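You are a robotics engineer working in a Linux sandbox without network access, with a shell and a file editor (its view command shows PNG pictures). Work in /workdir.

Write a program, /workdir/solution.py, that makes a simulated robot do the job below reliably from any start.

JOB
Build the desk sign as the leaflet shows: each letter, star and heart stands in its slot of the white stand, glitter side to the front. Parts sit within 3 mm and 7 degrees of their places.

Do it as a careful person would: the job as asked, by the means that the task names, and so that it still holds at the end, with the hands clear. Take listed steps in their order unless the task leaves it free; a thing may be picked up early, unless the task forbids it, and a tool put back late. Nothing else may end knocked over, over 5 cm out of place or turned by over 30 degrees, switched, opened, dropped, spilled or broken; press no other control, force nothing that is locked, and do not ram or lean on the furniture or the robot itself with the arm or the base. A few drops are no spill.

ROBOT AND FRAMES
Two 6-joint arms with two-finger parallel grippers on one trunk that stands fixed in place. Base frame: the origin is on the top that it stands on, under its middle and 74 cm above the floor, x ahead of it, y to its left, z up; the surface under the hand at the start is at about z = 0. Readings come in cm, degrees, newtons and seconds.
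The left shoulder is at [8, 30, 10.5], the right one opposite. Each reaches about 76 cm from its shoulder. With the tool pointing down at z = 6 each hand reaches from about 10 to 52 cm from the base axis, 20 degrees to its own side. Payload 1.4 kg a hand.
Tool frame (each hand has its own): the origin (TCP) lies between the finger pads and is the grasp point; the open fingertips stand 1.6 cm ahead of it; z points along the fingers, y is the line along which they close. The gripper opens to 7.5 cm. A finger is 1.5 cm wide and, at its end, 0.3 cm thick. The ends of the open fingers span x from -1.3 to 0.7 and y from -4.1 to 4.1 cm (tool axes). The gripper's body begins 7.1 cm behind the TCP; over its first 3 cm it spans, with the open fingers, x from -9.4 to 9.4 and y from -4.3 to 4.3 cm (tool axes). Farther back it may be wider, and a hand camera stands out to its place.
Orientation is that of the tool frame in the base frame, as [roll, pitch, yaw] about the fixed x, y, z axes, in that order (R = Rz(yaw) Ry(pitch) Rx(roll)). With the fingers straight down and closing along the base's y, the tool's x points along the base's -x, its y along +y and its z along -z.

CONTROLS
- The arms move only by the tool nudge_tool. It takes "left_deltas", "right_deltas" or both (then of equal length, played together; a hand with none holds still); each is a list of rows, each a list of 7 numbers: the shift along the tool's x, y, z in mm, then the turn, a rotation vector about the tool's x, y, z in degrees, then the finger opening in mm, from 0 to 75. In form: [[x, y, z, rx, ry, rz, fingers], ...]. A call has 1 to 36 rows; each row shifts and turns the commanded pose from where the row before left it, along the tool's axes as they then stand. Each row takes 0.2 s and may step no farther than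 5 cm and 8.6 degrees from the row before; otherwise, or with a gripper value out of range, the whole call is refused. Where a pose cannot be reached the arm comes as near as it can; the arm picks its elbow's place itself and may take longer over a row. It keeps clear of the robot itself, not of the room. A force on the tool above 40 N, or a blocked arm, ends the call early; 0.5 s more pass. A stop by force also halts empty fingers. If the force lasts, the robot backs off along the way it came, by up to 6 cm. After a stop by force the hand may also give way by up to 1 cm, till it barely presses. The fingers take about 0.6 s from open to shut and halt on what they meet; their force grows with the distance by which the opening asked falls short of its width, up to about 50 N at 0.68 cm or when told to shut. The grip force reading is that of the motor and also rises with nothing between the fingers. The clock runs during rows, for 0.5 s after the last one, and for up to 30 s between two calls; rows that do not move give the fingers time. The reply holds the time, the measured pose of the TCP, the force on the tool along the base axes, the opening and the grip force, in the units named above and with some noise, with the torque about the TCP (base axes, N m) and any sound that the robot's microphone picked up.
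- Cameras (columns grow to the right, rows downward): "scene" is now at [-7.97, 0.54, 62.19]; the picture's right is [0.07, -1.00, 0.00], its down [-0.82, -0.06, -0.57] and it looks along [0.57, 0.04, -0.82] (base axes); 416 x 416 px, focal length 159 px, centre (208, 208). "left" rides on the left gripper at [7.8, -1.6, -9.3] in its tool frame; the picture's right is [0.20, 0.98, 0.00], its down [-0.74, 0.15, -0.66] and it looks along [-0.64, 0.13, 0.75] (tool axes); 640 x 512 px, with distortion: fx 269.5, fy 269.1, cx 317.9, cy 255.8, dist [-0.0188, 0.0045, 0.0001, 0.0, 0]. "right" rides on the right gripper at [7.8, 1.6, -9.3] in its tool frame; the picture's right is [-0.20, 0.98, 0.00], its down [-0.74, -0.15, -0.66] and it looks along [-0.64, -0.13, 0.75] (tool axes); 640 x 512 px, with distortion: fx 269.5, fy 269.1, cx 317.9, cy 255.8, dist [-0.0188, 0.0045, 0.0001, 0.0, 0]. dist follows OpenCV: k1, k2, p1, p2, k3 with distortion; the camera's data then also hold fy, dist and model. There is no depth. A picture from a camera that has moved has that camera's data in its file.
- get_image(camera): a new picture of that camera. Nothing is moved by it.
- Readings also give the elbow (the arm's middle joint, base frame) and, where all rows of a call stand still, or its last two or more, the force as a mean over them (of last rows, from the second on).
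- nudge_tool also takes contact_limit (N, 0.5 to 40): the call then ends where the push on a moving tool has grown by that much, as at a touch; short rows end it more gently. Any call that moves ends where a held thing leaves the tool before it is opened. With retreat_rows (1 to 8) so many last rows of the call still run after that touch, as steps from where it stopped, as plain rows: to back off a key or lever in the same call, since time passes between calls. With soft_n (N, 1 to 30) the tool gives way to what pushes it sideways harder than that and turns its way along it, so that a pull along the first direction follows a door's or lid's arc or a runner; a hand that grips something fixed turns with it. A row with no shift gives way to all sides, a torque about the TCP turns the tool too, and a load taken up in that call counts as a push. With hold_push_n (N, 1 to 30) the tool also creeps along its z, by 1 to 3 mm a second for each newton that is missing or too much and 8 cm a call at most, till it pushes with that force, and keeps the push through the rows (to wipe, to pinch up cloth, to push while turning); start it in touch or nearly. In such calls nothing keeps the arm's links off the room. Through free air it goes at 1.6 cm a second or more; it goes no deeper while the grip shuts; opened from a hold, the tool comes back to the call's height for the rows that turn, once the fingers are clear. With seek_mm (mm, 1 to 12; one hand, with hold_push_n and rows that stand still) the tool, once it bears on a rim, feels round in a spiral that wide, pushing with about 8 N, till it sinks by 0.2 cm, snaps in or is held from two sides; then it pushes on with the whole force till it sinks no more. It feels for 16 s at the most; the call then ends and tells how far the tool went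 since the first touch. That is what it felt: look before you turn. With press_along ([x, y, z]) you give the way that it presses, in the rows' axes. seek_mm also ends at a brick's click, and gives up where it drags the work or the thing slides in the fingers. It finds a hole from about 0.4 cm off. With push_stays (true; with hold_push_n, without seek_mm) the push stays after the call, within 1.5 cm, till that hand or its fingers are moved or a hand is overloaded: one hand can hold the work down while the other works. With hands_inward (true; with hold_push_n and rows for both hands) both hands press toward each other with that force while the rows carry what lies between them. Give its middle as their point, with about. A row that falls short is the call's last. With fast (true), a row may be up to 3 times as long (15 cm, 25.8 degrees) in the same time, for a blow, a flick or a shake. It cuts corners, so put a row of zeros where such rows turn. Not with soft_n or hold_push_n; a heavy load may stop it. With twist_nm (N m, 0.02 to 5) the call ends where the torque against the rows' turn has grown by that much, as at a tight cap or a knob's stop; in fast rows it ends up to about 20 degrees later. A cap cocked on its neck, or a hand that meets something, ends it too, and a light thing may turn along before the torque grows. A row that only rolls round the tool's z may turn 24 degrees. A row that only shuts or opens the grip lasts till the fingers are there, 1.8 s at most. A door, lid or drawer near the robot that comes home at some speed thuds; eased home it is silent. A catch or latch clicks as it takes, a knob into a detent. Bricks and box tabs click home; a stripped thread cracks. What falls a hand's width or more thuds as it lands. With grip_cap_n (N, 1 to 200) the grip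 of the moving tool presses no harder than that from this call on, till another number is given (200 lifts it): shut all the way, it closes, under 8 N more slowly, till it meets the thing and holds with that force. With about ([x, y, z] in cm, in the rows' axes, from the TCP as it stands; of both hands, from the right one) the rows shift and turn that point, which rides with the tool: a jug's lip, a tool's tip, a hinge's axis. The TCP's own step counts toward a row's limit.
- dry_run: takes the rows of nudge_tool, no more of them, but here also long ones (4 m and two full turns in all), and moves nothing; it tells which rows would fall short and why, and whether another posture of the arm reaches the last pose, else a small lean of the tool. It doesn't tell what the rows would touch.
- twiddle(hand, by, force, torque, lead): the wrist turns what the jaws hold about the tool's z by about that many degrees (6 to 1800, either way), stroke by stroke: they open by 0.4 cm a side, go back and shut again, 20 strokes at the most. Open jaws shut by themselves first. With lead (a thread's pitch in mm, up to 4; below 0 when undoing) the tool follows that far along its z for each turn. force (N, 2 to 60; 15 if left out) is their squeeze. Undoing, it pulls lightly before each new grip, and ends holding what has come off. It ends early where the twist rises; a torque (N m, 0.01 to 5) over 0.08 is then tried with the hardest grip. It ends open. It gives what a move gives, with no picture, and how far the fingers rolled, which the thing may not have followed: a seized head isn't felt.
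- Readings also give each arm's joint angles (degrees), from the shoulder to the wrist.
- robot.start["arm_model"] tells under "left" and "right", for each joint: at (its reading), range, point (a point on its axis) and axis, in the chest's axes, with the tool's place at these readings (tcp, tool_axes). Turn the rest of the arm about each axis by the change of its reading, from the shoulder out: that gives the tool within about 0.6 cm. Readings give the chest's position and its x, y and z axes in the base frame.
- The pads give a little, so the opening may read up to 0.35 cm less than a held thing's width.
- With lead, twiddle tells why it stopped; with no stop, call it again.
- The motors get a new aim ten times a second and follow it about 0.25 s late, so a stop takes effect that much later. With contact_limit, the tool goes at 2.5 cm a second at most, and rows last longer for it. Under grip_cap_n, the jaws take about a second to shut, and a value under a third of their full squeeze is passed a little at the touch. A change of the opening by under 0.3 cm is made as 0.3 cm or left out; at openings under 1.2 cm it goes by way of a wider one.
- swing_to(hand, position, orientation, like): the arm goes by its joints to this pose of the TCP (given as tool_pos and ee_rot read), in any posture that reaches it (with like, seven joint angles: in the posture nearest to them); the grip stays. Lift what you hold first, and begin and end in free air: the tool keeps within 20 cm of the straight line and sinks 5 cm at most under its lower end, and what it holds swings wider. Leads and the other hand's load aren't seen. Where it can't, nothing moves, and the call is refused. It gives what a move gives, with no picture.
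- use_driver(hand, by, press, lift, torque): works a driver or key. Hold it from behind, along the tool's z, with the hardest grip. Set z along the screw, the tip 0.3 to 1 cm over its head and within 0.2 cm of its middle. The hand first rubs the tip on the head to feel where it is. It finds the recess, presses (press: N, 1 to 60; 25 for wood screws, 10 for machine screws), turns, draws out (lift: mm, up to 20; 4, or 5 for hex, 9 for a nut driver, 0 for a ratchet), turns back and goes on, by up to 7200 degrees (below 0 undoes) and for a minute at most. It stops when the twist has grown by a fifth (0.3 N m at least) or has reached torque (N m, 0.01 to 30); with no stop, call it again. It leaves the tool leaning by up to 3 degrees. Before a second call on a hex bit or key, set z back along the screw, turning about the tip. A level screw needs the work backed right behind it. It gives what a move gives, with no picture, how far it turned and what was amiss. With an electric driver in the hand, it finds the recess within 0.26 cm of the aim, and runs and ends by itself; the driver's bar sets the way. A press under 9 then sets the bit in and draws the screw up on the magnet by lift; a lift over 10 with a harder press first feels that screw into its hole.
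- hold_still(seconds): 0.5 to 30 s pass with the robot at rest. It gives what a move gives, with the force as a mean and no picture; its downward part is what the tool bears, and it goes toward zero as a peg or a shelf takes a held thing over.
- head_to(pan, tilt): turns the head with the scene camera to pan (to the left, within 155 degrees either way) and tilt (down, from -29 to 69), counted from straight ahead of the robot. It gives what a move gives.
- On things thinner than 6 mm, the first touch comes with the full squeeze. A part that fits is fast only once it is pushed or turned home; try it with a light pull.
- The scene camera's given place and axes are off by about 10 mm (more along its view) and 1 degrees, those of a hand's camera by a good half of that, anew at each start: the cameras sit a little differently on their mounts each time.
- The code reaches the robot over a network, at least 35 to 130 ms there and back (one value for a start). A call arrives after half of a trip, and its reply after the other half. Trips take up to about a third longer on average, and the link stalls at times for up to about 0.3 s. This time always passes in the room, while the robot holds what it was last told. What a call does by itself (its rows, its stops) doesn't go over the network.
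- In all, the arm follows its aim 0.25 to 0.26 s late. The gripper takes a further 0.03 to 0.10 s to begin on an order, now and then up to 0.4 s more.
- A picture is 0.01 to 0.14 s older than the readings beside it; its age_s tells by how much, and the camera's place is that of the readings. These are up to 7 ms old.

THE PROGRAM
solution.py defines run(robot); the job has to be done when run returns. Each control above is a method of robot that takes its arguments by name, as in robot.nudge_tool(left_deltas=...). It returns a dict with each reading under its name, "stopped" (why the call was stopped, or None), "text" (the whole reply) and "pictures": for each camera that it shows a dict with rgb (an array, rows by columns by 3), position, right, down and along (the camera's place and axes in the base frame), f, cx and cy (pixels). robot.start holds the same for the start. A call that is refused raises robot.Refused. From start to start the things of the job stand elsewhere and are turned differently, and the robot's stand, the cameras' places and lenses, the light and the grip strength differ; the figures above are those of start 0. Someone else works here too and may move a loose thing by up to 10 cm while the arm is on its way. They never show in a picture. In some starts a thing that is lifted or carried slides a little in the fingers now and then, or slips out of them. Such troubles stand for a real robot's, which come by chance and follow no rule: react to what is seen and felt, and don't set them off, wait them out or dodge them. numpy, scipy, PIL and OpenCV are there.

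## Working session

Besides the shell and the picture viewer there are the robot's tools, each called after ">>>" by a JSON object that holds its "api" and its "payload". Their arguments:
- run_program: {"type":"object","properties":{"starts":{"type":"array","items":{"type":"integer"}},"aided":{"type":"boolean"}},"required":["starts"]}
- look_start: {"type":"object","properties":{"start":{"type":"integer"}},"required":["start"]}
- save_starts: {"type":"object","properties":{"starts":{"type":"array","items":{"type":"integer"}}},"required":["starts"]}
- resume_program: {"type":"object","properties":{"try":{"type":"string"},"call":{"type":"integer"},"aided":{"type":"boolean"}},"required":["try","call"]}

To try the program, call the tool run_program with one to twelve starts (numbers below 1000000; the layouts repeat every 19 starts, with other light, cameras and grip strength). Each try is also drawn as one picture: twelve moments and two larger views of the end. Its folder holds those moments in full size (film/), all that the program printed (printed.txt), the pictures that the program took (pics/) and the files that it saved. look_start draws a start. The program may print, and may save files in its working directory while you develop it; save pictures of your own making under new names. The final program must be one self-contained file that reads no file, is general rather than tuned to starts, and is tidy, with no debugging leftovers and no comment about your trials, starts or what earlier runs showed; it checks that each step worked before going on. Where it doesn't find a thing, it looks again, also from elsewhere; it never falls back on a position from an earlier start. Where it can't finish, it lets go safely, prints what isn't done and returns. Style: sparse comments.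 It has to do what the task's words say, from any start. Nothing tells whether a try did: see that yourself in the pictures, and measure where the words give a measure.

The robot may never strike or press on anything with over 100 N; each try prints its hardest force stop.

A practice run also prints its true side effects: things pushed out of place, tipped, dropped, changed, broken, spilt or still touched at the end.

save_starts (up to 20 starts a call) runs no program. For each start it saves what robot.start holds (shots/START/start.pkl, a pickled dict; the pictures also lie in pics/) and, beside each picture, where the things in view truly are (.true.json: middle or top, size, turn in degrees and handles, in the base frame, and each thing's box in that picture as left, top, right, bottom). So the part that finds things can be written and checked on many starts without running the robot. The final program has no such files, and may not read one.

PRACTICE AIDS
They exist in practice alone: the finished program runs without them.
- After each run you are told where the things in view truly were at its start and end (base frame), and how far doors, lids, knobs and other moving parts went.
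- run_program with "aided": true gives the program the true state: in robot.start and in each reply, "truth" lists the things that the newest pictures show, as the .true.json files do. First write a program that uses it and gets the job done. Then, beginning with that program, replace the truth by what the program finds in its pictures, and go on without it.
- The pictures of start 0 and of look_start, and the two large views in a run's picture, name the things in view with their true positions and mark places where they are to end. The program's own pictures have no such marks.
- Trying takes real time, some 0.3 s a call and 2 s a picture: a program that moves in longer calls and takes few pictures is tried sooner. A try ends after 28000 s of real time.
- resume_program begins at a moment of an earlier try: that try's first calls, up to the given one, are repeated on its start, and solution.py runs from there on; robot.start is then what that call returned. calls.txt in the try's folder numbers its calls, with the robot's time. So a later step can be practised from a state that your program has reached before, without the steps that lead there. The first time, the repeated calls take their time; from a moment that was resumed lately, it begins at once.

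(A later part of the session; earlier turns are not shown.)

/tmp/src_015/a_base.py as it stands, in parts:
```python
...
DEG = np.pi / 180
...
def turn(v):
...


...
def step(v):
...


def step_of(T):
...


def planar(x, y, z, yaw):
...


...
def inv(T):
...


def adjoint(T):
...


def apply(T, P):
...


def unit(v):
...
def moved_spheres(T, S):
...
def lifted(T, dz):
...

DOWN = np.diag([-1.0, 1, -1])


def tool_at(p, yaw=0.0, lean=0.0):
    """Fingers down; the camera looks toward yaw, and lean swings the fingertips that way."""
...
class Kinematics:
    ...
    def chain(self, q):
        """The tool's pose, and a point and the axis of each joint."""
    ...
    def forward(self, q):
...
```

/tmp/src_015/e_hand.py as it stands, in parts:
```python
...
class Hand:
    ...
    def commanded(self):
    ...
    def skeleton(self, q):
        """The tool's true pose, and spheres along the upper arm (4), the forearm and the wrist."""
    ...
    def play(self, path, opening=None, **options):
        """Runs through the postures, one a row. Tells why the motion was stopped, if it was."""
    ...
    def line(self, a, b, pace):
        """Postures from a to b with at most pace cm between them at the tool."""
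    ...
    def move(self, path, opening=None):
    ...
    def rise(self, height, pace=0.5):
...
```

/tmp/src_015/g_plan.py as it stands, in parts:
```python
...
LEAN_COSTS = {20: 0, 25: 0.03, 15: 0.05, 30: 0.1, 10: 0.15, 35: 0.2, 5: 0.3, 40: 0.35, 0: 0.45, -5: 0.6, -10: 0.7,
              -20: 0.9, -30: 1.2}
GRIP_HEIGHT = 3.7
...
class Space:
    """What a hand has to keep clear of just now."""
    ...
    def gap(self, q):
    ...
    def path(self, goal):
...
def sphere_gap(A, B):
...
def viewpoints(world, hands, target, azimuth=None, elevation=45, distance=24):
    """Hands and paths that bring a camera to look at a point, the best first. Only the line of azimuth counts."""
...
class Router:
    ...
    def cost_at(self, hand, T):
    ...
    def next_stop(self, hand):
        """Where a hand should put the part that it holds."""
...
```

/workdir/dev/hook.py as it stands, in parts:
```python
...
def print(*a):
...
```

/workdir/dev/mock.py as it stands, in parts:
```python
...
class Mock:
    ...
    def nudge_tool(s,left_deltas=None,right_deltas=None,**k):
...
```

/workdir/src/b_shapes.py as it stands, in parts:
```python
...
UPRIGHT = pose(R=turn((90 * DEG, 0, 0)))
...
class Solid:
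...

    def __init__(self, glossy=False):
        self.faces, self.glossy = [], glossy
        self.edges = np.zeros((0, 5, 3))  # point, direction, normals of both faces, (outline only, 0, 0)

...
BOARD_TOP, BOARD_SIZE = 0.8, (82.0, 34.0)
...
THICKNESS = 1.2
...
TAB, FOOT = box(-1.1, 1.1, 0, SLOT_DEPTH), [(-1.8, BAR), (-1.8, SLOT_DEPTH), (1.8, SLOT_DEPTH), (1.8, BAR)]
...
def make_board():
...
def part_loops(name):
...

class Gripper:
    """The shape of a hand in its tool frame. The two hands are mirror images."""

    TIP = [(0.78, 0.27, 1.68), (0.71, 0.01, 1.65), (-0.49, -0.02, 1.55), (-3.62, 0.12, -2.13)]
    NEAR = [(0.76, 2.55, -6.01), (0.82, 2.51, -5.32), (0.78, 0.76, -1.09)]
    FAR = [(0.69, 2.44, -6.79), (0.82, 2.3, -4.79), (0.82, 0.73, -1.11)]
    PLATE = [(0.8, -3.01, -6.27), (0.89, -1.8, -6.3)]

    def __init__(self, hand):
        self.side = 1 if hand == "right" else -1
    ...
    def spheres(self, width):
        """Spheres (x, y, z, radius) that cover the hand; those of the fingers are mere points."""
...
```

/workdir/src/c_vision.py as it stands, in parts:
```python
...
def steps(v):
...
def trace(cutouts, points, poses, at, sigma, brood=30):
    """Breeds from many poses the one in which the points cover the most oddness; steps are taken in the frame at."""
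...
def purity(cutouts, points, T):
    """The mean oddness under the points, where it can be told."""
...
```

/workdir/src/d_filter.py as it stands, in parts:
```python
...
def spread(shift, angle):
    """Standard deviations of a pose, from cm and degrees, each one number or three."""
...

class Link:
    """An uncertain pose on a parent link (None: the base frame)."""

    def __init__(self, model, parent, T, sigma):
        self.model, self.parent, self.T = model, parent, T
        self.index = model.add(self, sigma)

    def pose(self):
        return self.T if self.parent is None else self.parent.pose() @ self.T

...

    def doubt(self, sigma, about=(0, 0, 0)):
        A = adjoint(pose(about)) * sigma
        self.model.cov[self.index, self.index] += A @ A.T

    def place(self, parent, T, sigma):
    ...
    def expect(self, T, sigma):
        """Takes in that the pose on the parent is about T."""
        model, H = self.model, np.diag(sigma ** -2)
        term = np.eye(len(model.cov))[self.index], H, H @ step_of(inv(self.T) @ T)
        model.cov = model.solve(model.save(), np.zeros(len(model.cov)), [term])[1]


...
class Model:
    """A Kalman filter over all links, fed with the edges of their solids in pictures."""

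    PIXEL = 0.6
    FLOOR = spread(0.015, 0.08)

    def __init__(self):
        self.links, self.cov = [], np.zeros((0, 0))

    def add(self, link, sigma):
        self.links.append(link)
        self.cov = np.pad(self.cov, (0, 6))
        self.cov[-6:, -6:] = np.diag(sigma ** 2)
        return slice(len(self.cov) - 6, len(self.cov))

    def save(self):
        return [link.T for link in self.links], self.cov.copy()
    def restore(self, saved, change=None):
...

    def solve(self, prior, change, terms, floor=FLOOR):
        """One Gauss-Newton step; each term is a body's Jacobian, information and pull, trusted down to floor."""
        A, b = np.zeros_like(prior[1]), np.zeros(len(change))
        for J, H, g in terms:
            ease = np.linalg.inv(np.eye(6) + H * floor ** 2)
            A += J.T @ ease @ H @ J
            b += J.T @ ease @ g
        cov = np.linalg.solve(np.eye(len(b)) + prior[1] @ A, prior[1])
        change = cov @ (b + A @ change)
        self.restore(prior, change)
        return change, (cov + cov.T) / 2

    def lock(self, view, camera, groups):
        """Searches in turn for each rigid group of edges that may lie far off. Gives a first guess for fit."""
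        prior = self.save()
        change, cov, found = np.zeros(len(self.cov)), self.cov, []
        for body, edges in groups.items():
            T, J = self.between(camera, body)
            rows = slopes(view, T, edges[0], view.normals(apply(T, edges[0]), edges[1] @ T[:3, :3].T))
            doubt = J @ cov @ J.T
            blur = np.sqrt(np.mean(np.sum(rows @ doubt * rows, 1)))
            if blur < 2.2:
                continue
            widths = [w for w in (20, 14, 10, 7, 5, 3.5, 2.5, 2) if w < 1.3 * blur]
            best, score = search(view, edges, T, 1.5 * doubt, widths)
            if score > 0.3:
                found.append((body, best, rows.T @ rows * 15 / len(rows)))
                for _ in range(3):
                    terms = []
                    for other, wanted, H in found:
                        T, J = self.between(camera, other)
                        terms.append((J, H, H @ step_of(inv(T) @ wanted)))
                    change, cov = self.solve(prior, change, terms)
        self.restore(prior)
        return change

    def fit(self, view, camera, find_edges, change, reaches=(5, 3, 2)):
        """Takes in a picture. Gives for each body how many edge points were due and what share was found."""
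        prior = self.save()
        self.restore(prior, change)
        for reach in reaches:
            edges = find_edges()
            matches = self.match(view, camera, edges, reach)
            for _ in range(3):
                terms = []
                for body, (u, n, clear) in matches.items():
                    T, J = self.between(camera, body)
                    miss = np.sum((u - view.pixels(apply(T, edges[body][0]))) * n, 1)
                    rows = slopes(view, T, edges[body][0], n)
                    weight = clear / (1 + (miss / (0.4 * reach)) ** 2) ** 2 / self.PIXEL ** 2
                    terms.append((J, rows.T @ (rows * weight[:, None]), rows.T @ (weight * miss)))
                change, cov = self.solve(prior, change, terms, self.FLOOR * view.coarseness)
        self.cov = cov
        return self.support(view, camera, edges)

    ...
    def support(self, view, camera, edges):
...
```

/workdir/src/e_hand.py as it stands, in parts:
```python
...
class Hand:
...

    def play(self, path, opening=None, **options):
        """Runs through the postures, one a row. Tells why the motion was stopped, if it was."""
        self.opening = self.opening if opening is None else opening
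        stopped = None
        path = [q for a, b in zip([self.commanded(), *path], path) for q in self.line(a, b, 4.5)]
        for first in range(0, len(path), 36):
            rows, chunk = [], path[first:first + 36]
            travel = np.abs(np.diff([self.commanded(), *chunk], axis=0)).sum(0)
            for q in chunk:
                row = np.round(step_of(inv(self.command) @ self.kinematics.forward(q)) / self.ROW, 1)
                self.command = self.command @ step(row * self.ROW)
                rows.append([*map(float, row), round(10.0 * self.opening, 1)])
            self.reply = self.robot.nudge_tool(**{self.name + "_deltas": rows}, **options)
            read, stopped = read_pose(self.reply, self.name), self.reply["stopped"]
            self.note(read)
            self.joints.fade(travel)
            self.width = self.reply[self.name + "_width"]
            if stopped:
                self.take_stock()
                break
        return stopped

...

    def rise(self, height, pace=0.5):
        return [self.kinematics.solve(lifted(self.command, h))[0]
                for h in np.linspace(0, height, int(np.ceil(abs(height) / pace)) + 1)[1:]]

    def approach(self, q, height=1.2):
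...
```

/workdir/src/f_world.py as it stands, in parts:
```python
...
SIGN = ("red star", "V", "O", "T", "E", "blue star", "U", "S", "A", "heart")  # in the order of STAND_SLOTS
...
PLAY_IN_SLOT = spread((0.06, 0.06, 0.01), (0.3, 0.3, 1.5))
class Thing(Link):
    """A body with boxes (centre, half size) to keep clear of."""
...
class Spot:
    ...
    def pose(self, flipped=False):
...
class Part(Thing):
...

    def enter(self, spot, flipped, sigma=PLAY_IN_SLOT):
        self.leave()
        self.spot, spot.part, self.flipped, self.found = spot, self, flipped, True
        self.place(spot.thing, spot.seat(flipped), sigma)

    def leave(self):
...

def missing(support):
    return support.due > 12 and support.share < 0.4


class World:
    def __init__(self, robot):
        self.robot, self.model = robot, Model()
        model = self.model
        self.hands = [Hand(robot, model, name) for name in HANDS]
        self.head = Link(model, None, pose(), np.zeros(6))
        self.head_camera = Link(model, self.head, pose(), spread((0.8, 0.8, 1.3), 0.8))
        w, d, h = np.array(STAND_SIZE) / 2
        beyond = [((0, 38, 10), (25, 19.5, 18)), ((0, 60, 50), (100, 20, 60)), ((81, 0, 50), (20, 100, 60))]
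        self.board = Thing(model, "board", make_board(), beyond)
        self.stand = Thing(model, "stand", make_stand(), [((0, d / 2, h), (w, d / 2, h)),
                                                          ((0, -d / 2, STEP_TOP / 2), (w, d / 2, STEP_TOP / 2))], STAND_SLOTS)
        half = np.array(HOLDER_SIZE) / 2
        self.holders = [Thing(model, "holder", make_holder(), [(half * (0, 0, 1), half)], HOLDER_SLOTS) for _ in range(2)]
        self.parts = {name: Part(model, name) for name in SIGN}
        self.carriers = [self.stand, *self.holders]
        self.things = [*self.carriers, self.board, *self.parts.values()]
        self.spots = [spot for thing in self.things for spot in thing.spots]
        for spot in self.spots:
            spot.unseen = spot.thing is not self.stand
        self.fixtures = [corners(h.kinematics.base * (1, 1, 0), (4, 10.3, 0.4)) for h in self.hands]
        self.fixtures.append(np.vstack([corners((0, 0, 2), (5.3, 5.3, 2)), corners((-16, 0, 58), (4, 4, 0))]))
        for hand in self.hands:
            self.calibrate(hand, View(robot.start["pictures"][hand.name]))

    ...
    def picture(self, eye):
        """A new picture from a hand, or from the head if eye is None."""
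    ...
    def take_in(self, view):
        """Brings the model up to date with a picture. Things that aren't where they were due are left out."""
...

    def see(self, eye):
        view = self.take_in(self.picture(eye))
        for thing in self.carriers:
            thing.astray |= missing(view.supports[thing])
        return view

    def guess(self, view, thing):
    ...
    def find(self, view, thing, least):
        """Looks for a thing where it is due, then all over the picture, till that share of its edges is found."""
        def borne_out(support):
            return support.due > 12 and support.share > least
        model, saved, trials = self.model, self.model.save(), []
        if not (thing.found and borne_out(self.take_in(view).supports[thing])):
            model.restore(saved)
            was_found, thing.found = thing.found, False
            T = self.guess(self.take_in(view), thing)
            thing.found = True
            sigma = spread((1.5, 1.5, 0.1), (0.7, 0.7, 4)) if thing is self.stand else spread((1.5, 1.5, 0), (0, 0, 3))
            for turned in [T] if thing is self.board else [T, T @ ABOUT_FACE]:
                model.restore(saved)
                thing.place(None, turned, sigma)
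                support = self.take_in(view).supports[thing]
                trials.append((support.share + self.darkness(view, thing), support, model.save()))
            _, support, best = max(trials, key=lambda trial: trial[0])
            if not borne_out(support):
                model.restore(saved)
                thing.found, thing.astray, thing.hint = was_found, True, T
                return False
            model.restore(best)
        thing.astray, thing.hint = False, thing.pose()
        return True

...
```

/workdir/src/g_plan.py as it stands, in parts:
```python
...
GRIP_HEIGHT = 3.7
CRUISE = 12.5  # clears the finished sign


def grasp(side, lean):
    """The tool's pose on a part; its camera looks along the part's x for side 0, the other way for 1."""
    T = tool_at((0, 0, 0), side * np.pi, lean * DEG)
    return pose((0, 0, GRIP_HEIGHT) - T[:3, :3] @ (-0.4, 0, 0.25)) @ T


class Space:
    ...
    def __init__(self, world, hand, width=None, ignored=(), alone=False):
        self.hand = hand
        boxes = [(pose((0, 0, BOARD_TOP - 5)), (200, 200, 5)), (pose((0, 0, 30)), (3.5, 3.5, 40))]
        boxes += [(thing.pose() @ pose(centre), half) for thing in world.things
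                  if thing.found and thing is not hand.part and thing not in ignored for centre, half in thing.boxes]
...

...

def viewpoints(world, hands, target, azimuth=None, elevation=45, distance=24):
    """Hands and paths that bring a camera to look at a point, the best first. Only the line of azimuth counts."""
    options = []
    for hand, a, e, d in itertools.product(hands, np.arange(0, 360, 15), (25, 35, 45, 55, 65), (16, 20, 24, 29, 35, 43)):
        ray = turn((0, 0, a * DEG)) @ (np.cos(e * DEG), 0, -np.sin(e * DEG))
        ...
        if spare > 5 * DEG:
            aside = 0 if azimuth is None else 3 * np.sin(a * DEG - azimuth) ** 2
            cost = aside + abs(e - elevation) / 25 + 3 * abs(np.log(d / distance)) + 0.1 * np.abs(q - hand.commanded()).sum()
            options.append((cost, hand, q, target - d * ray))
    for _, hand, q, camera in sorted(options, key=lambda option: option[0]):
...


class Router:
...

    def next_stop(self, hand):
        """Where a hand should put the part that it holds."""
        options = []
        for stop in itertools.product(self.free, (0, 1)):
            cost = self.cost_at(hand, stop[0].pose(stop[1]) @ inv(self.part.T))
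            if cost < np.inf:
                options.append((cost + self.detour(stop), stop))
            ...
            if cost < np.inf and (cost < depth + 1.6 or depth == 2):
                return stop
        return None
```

```bash
cd /workdir && rm -rf /tmp/src_017 && cp -r src /tmp/src_017 && python - <<'EOF'
import re
def sub(f, a, b, n=1):
    s = open('src/' + f).read(); assert s.count(a) >= 1, (f, a); 
    if n == 1: assert s.count(a) == 1, (f, a, s.count(a))
    open('src/' + f, 'w').write(s.replace(a, b))

# ---- filter
sub('d_filter.py', '''    def doubt(self, sigma, about=(0, 0, 0)):
        A = adjoint(pose(about)) * sigma
''', '''    def floor(self, view):
        """How exactly one picture can tell the pose at best."""
        return FLOOR * view.coarseness

    def doubt(self, sigma, at=pose()):
        A = adjoint(at) * sigma
''')
sub('d_filter.py', '''class Link:
    """An uncertain''', '''FLOOR = spread(0.015, 0.08)


class Link:
    """An uncertain''')
sub('d_filter.py', "    FLOOR = spread(0.015, 0.08)\n\n    def __init__", "\n    def __init__")
sub('d_filter.py', "H, H @ step_of(inv(self.T) @ T)\n", "H, H @ step_of(inv(self.T) @ T), FLOOR\n")
sub('d_filter.py', '''    def solve(self, prior, change, terms, floor=FLOOR):
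        """One Gauss-Newton step; each term is a body's Jacobian, information and pull, trusted down to floor."""''',
'''    def solve(self, prior, change, terms):
        """One Gauss-Newton step; each term is a body's Jacobian, information, pull and floor."""''')
sub('d_filter.py', "for J, H, g in terms:", "for J, H, g, floor in terms:")
sub('d_filter.py', "terms.append((J, H, H @ step_of(inv(T) @ wanted)))", "terms.append((J, H, H @ step_of(inv(T) @ wanted), FLOOR))")
sub('d_filter.py', "rows.T @ (weight * miss)))\n                change, cov = self.solve(prior, change, terms, self.FLOOR * view.coarseness)",
    "rows.T @ (weight * miss), body.floor(view)))\n                change, cov = self.solve(prior, change, terms)")

# ---- shapes
sub('b_shapes.py', '''class Gripper:
''', '''PAD = np.array([-0.4, 0, 0.25])  # the middle of the fingers' hold, in the tool frame
INWARD = np.array([np.sin(20 * DEG), 0, np.cos(20 * DEG)])  # the way in which the wedge-shaped fingers point


class Gripper:
''')
sub('a_base.py', '''DOWN = np.diag([-1.0, 1, -1])
''', '''UP, DOWN = np.array([0, 0, 1.0]), np.diag([-1.0, 1, -1])
''')

# ---- hand
sub('e_hand.py', '''            rows, chunk = [], path[first:first + 36]
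''', '''            rows, chunk, command = [], path[first:first + 36], self.command
''')
sub('e_hand.py', '''                row = np.round(step_of(inv(self.command) @ self.kinematics.forward(q)) / self.ROW, 1)
                self.command = self.command @ step(row * self.ROW)
                rows.append([*map(float, row), round(10.0 * self.opening, 1)])
            self.reply = self.robot.nudge_tool(**{self.name + "_deltas": rows}, **options)
''', '''                row = np.round(step_of(inv(command) @ self.kinematics.forward(q)) / self.ROW, 1)
                command = command @ step(row * self.ROW)
                rows.append([*map(float, row), round(10.0 * self.opening, 1)])
            try:
                self.reply = self.robot.nudge_tool(**{self.name + "_deltas": rows})
            except self.robot.Refused as refusal:
                return str(refusal)
            self.command = command
''')
sub('e_hand.py', "def play(self, path, opening=None, **options):", "def play(self, path, opening=None):")
sub('e_hand.py', '''    def rise(self, height, pace=0.5):
        return [self.kinematics.solve(lifted(self.command, h))[0]
                for h in np.linspace(0, height, int(np.ceil(abs(height) / pace)) + 1)[1:]]
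''', '''    def shift(self, way, pace):
        """Moves the tool along a straight line."""
        shares = np.linspace(0, 1, int(np.linalg.norm(way) / pace) + 2)[1:]
        self.move([self.kinematics.solve(pose(share * way) @ self.command)[0] for share in shares])
''')

# ---- world
sub('f_world.py', '''    def enter(self, spot, flipped, sigma=PLAY_IN_SLOT):
''', '''    def centre(self):
        return apply(self.pose(), self.middle)

    def held_flat(self):
        return abs(self.T[1, 1]) > 0.9

    def floor(self, view):
        """The glossy edges of a part tell little, and next to nothing to the hand that holds it by its faces."""
        edge_on = view.eye and view.eye.part is self and self.held_flat()
        return np.maximum(super().floor(view), spread(0.05, 0.8)) * (50 if edge_on else 1)

    def slip(self, shift, angle):
        """Allows for a slip in the fingers, along and about the tool's axes."""
        self.doubt(spread(shift, angle), inv(self.T) @ pose(PAD))

    def lose(self):
        self.leave()
        self.found = False
        self.place(None, self.pose(), np.zeros(6))

    def enter(self, spot, flipped, sigma=PLAY_IN_SLOT):
''')
sub('f_world.py', '''def missing(support):
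    return support.due > 12 and support.share < 0.4
''', '''def missing(support, due=12):
    return support.due > due and support.share < 0.4


def borne_out(support, least):
    return support.due > 12 and support.share > least
''')
sub('f_world.py', '''        def borne_out(support):
            return support.due > 12 and support.share > least
''', '')
sub('f_world.py', "borne_out(self.take_in(view).supports[thing])", "borne_out(self.take_in(view).supports[thing], least)")
sub('f_world.py', "if not borne_out(support):", "if not borne_out(support, least):")
sub('f_world.py', '''    def see(self, eye):
        view = self.take_in(self.picture(eye))
        for thing in self.carriers:
            thing.astray |= missing(view.supports[thing])
        return view
''', '''    def see(self, eye, aim=None):
        """Takes in a new picture, and notes carriers that have left their places; aim is the one that matters most."""
        view = self.take_in(self.picture(eye))
        for thing in self.carriers:
            thing.astray |= missing(view.supports[thing], 20 if thing is aim else 60)
        return view
''')
sub('f_world.py', '''        beyond = [((0, 38, 10), (25, 19.5, 18)), ((0, 60, 50), (100, 20, 60)), ((81, 0, 50), (20, 100, 60))]
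        self.board = Thing(model, "board", make_board(), beyond)
''', '''        beyond = [((0, 38, 10), (25, 19.5, 18)), ((0, 60, 50), (100, 20, 60)), ((81, 0, 50), (20, 100, 60))]
        self.board = Thing(model, "board", make_board(), [((0, 0, -1), (*np.divide(BOARD_SIZE, 2), 1)), *beyond])
''')
s = open('src/f_world.py').read()
s += '''
    def adopt(self, view, part, T, sigma, at, least):
        """Takes on a new pose for a part, if that share of its edges then shows in the picture."""
        saved, was_found = self.model.save(), part.found
        part.T, part.found = T, True
        part.doubt(sigma, at)
        if borne_out(self.take_in(view).supports[part], least):
            return True
        self.model.restore(saved)
        part.found = was_found
        return False

    def refit(self, view, part, cutouts):
        """Finds how far a held part has slipped in the fingers."""
        free = spread((1, 0, 1), (0, 20, 0)) if part.held_flat() else spread((1, 0.3, 1), (8, 20, 8))
        at, tool = inv(part.T) @ pose(PAD), part.parent.pose()
        slips = steps(np.random.default_rng(0).normal(size=(1500, 6)) * free * np.linspace(0, 1.2, 1500)[:, None])
        T = inv(tool) @ trace(cutouts, part.points, part.pose() @ at @ slips @ inv(at), at, 0.3 * free)
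        return (purity(cutouts, part.points, tool @ T) > 0.4
                and self.adopt(view, part, T, 0.2 * free, inv(T) @ pose(PAD), 0.65))
'''
open('src/f_world.py', 'w').write(s)

# ---- plan
sub('g_plan.py', '''def grasp(side, lean):
    """The tool's pose on a part; its camera looks along the part's x for side 0, the other way for 1."""
    T = tool_at((0, 0, 0), side * np.pi, lean * DEG)
    return pose((0, 0, GRIP_HEIGHT) - T[:3, :3] @ (-0.4, 0, 0.25)) @ T
''', '''Grip = collections.namedtuple("Grip", "T width cost")  # T is the tool's pose on the part


def grasp(side, lean, height=GRIP_HEIGHT):
    """The tool's pose on a part's faces; its camera looks along the part's x for side 0, the other way for 1."""
    return tool_at((0, 0, height), side * np.pi, lean * DEG) @ pose(-PAD)


def pinches(name):
    """Frames between opposite edges of a part that the fingers can close on (along y), with width and cost."""
    rim = np.vstack([np.linspace(a, b, 25) for loop in (TAB, part_loops(name)[0])
                     for a, b in zip(loop, np.roll(loop, -1, 0))])
    for angle in np.arange(0, 180, 15) * DEG:
        across, along = (rim @ turn((0, 0, angle))[:2, :2]).T
        for middle in np.arange(along.min() + 0.3, along.max() - 0.3, 0.3):
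            under, near = (np.abs(along - middle) < reach for reach in (0.35, 1.25))
            low, high = across[near].min(), across[near].max()
            touched = [along[under & (np.abs(across - end) < 0.04)] for end in (low, high)]
            if all(map(len, touched)) and high - low < 5.9:
                T = UPRIGHT @ planar(0, 0, 0, angle) @ planar((low + high) / 2, middle, 0, np.pi / 2)
                yield T, high - low, sum(0.3 for patch in touched if np.ptp(patch) < 0.25)


@functools.cache
def grips_on(name):
    """The grips in which a part can be set into a slot, and all others."""
    upright = [Grip(grasp(side, lean, height), THICKNESS, cost + extra) for lean, cost in LEAN_COSTS.items()
               for side in (0, 1) for height, extra in ((GRIP_HEIGHT, 0), (4.4, 0.1))]
    others = [Grip(grasp(side, lean, height) @ pose(-0.7 * INWARD), THICKNESS, cost) for lean in range(50, 330, 15)
              for side in (0, 1) for height, cost in ((0.7, 0.1), (3.4, 0.3))]
    for (T, width, cost), face, side, lean in itertools.product(pinches(name), (0, 1), (0, 1), (-20, -5, 10, 25, 40)):
        tool = tool_at((0, 0, 0), side * np.pi, lean * DEG) @ pose((0.05, 0, -1.15))
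        tool = lifted(tool, -0.45 - apply(tool, Gripper.TIP[:3])[:, 2].min())
        others.append(Grip(T @ pose(R=turn((face * np.pi, 0, 0))) @ tool, width, 0.2 + cost + abs(lean - 10) / 80))
    return upright, others


def standoff(part, T, way):
    """How far back along way the fingers clear a part that they would hold with the tool at T."""
    return 0.55 + (apply(part.pose(), part.points) @ way).max() - (apply(T, Gripper.TIP) @ way).min()
''')
sub('g_plan.py', '''        boxes = [(pose((0, 0, BOARD_TOP - 5)), (200, 200, 5)), (pose((0, 0, 30)), (3.5, 3.5, 40))]
''', '''        boxes = [(pose((0, 0, -5)), (200, 200, 5)), (pose((0, 0, 30)), (3.5, 3.5, 40)), (pose(), (5.3, 5.3, 4))]
''')
sub('g_plan.py', '''def viewpoints(world, hands, target, azimuth=None, elevation=45, distance=24):
    """Hands and paths that bring a camera to look at a point, the best first. Only the line of azimuth counts."""
    options = []
''', '''def viewpoints(hands, target, line=None, elevation=45, distance=24, unlike=()):
    """Postures in which a camera looks at a point, the best first: along a line either way, and unlike other views."""
    options, used = [], [unit(target - view.T[:3, 3]) for view in unlike]
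''')
sub('g_plan.py', '''            aside = 0 if azimuth is None else 3 * np.sin(a * DEG - azimuth) ** 2
            cost = aside + abs(e - elevation) / 25 + 3 * abs(np.log(d / distance)) + 0.1 * np.abs(q - hand.commanded()).sum()
''', '''            cost = abs(e - elevation) / 25 + 3 * abs(np.log(d / distance)) + 0.1 * np.abs(q - hand.commanded()).sum()
            if line is None:
                cost += sum(4 * max(0, ray @ other - 0.5) for other in used)
            else:
                cost += 3 - 3 * (ray @ line) ** 2 / (ray[0] ** 2 + ray[1] ** 2 + (ray[2] * line[2]) ** 2)
                cost += sum(15 * max(0, ray @ other - 0.88) for other in used)
''')
sub('g_plan.py', '''    def next_stop(self, hand):
        """Where a hand should put the part that it holds."""
        options = []
        for stop in itertools.product(self.free, (0, 1)):
            cost = self.cost_at(hand, stop[0].pose(stop[1]) @ inv(self.part.T))
''', '''    def next_stop(self, hand, T):
        """Where a hand should put the part if it holds it with the tool at T, and the cost from there on."""
        options = []
        for stop in itertools.product(self.free, (0, 1)) if abs(T[1, 1]) > 0.9 and T[2, 2] < -0.3 else ():
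            cost = self.cost_at(hand, stop[0].pose(stop[1]) @ T)
''')
sub('g_plan.py', '''                return stop
        return None
''', '''                return stop, cost
        return None, np.inf


class Relay(Router):
    """Finds how to take up a part that lies loose, and how to pass it on till a hand can set it into a slot."""

    def __init__(self, world, part, setbacks):
        super().__init__(world, part, setbacks)
        self.upright, self.others = grips_on(part.name)
        self.partner = dict(zip(world.hands, world.hands[::-1]))

    def fit_together(self, giver, held, grip):
        """Whether the other hand can take a grip while the giver holds on."""
        def swept(hand, grip):
            shut, wide = (hand.gripper.spheres(round(grip.width + extra, 1)) for extra in (0, 1.5))
            return moved_spheres(grip.T, np.vstack([shut, wide, wide[::2] - np.r_[3 * INWARD, 0]]))
        return (INWARD @ held.T[:3, :3].T @ grip.T[:3, :3] @ INWARD < 0.5
                and sphere_gap(swept(giver, held), swept(self.partner[giver], grip)) > 0.8)

    def finishers(self, giver, held):
        """Grips of the other hand in which it can go on to a slot, the best first."""
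        taker = self.partner[giver]
        if taker not in self.costs:
            ranked = [(grip.cost + self.next_stop(taker, grip.T)[1], grip) for grip in self.upright]
            self.costs[taker] = [grip for cost, grip in sorted(ranked, key=lambda r: r[0]) if cost < np.inf]
        return (grip for grip in self.costs[taker] if self.fit_together(giver, held, grip))

    def loose_grips(self):
        """Cost, hand, grip and opening for each way to reach the part as it lies."""
        space = functools.cache(lambda hand, opening: Space(self.world, hand, opening, [self.part], alone=True))
        tried = [grip for part, state, grip in self.setbacks if part is self.part and state is None]
        for hand, grip in itertools.product(self.world.hands, self.upright + self.others):
            T = self.part.pose() @ grip.T
            way = -T[:3, :3] @ INWARD
            if way[2] < 0.5:
                continue
            spare = min(hand.solve(pose(shift) @ T)[1] for shift in (0 * way, 6 * way, 3 * UP)) / DEG
            for back, room in itertools.product((0, 0.2, 0.4), (2, 1.2)) if spare > 3 else ():
                opening = round(min(grip.width + room, 7.5), 1)
                gaps = (space(hand, opening).gap(hand.solve(pose((back + d) * way) @ T)[0]) for d in (0, 0.7, 2.5, 5))
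                if next(gaps) > 0.08 and (gap := min(gaps)) > 0.25:
                    cost = grip.cost + back + (2 - room) / 3 + 0.1 * max(0, 9 - spare) + max(0, 0.7 - gap) + 1 - way[2]
                    cost += sum(0.5 * np.exp(-np.linalg.norm(step_of(inv(old.T) @ grip.T) * (1, 1, 1, 3, 3, 3))) for old in tried)
                    yield cost, hand, grip._replace(T=grip.T @ pose(-back * INWARD)), opening
                    break

    def loose_grip(self):
        best = np.inf, None
        for cost, hand, grip, opening in sorted(self.loose_grips(), key=lambda option: option[0])[:150]:
            if cost < best[0] and not self.next_stop(hand, grip.T)[0]:
                cost += 0.8
                if cost < best[0] and not any(self.finishers(hand, grip)):
                    cost += 0.8
            best = min(best, (cost, (hand, grip, opening)), key=lambda option: option[0])
        return best[1]

    def passes(self, giver):
        """The other hand's grips that bring the part on, each with a posture in which the giver can offer it."""
        held, taker = Grip(inv(self.part.T), giver.width, 0), self.partner[giver]
        between = (grip for grip in sorted(self.others, key=lambda grip: grip.cost) if apply(grip.T, PAD)[2] < 2.2
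                   and self.fit_together(giver, held, grip) and any(self.finishers(taker, grip)))
        for grip in itertools.chain(itertools.islice(self.finishers(giver, held), 10), itertools.islice(between, 20)):
            for q in itertools.islice(self.meetings(giver, grip), 3):
                yield grip, q

    def meetings(self, giver, grip):
        rng, taker, options = np.random.default_rng(len(self.setbacks)), self.partner[giver], []
        places = np.c_[rng.uniform((18, -14, 17), (42, 14, 28), (4000, 3)), Rotation.random(4000, rng).as_rotvec()]
        for T in steps(places) @ pose(-self.part.middle):
            tools = {giver: T @ inv(self.part.T), taker: T @ grip.T}
            pointing = max(tool[2, 2] for tool in tools.values())
            if pointing < 0.2:
                spare = min(hand.solve(tool @ pose(-back * INWARD))[1] for hand, tool in tools.items() for back in (0, 8))
                if spare > 5 * DEG:
                    options.append((pointing - min(spare / DEG, 15) / 15, [hand.solve(tool)[0] for hand, tool in tools.items()]))
        for _, postures in sorted(options, key=lambda option: option[0]):
            arms, grippers = [], []
            for hand, q in zip((giver, taker), postures):
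                T, arm = hand.skeleton(q)
                arms.append(arm)
                grippers.append(moved_spheres(T, hand.gripper.spheres(4.0)))
            gaps = [sphere_gap(arms[0], np.vstack([arms[1], grippers[1]])), sphere_gap(arms[1], grippers[0]),
                    self.spaces[giver].gap(postures[0]) - 2, self.spaces[taker].gap(postures[1]) - 2]
            if min(gaps) > 2:
                yield postures[0]


class Slot:
    """Where a slot may truly lie, given the places at which a tab came down on its rim."""

    GRID = np.stack(np.meshgrid(*[np.linspace(-0.4, 0.4, 41)] * 2), -1)

    def __init__(self, doubt):
        self.odds = (1 + np.sum((self.GRID / (0.2 * doubt, 0.14 * doubt)) ** 2, 2)) ** -3
        self.drifts = []

    def missed(self, above, landed):
        self.drifts.append(landed - above)
        self.odds *= 1 - 0.8 * np.exp(-np.sum((self.GRID - 0.3 * above - 0.7 * landed) ** 2, 2) / 0.09 ** 2)

    def aim(self):
        best = self.GRID.reshape(-1, 2)[cv2.GaussianBlur(self.odds, (0, 0), 3).argmax()]
        return best - 0.7 * np.clip(np.sum(self.drifts, 0) / (len(self.drifts) + 1), -0.15, 0.15)
''')
sub('g_plan.py', "CRUISE = 12.5  # clears the finished sign\n\n\nGrip", "CRUISE = 12.5  # clears the finished sign\nGrip")
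EOF
cd dev && python - <<'EOF'
from lib import *
for n in SIGN:
    t=time.time();P=list(pinches(n));u,o=grips_on(n)
    print(n,len(P),len(o),'%.2fs'%(time.time()-t),' '.join('%d@%.1f:%.1f/%.1f'%(round(np.arctan2(T[2,1],T[0,1])/DEG)%180,T[2,3],w,c) for T,w,c in P if c<.5)[:230])
EOF
```

```text
Traceback (most recent call last):
  File "<stdin>", line 1, in <module>
  File "/workdir/dev/lib.py", line 4, in <module>
    for _f in sorted(glob.glob('/workdir/src/[a-y]_*.py')): exec(compile(open(_f).read(),_f,'exec'))
                                                            ~~~~^^^^^^^^^^^^^^^^^^^^^^^^^^^^^^^^^^^^
  File "/workdir/src/d_filter.py", line 13, in <module>
    class Link:
  File "/workdir/src/d_filter.py", line 39, in Link
    def doubt(self, sigma, at=pose()):
                              ~~~~^^
TypeError: Link.pose() missing 1 required positional argument: 'self'
```

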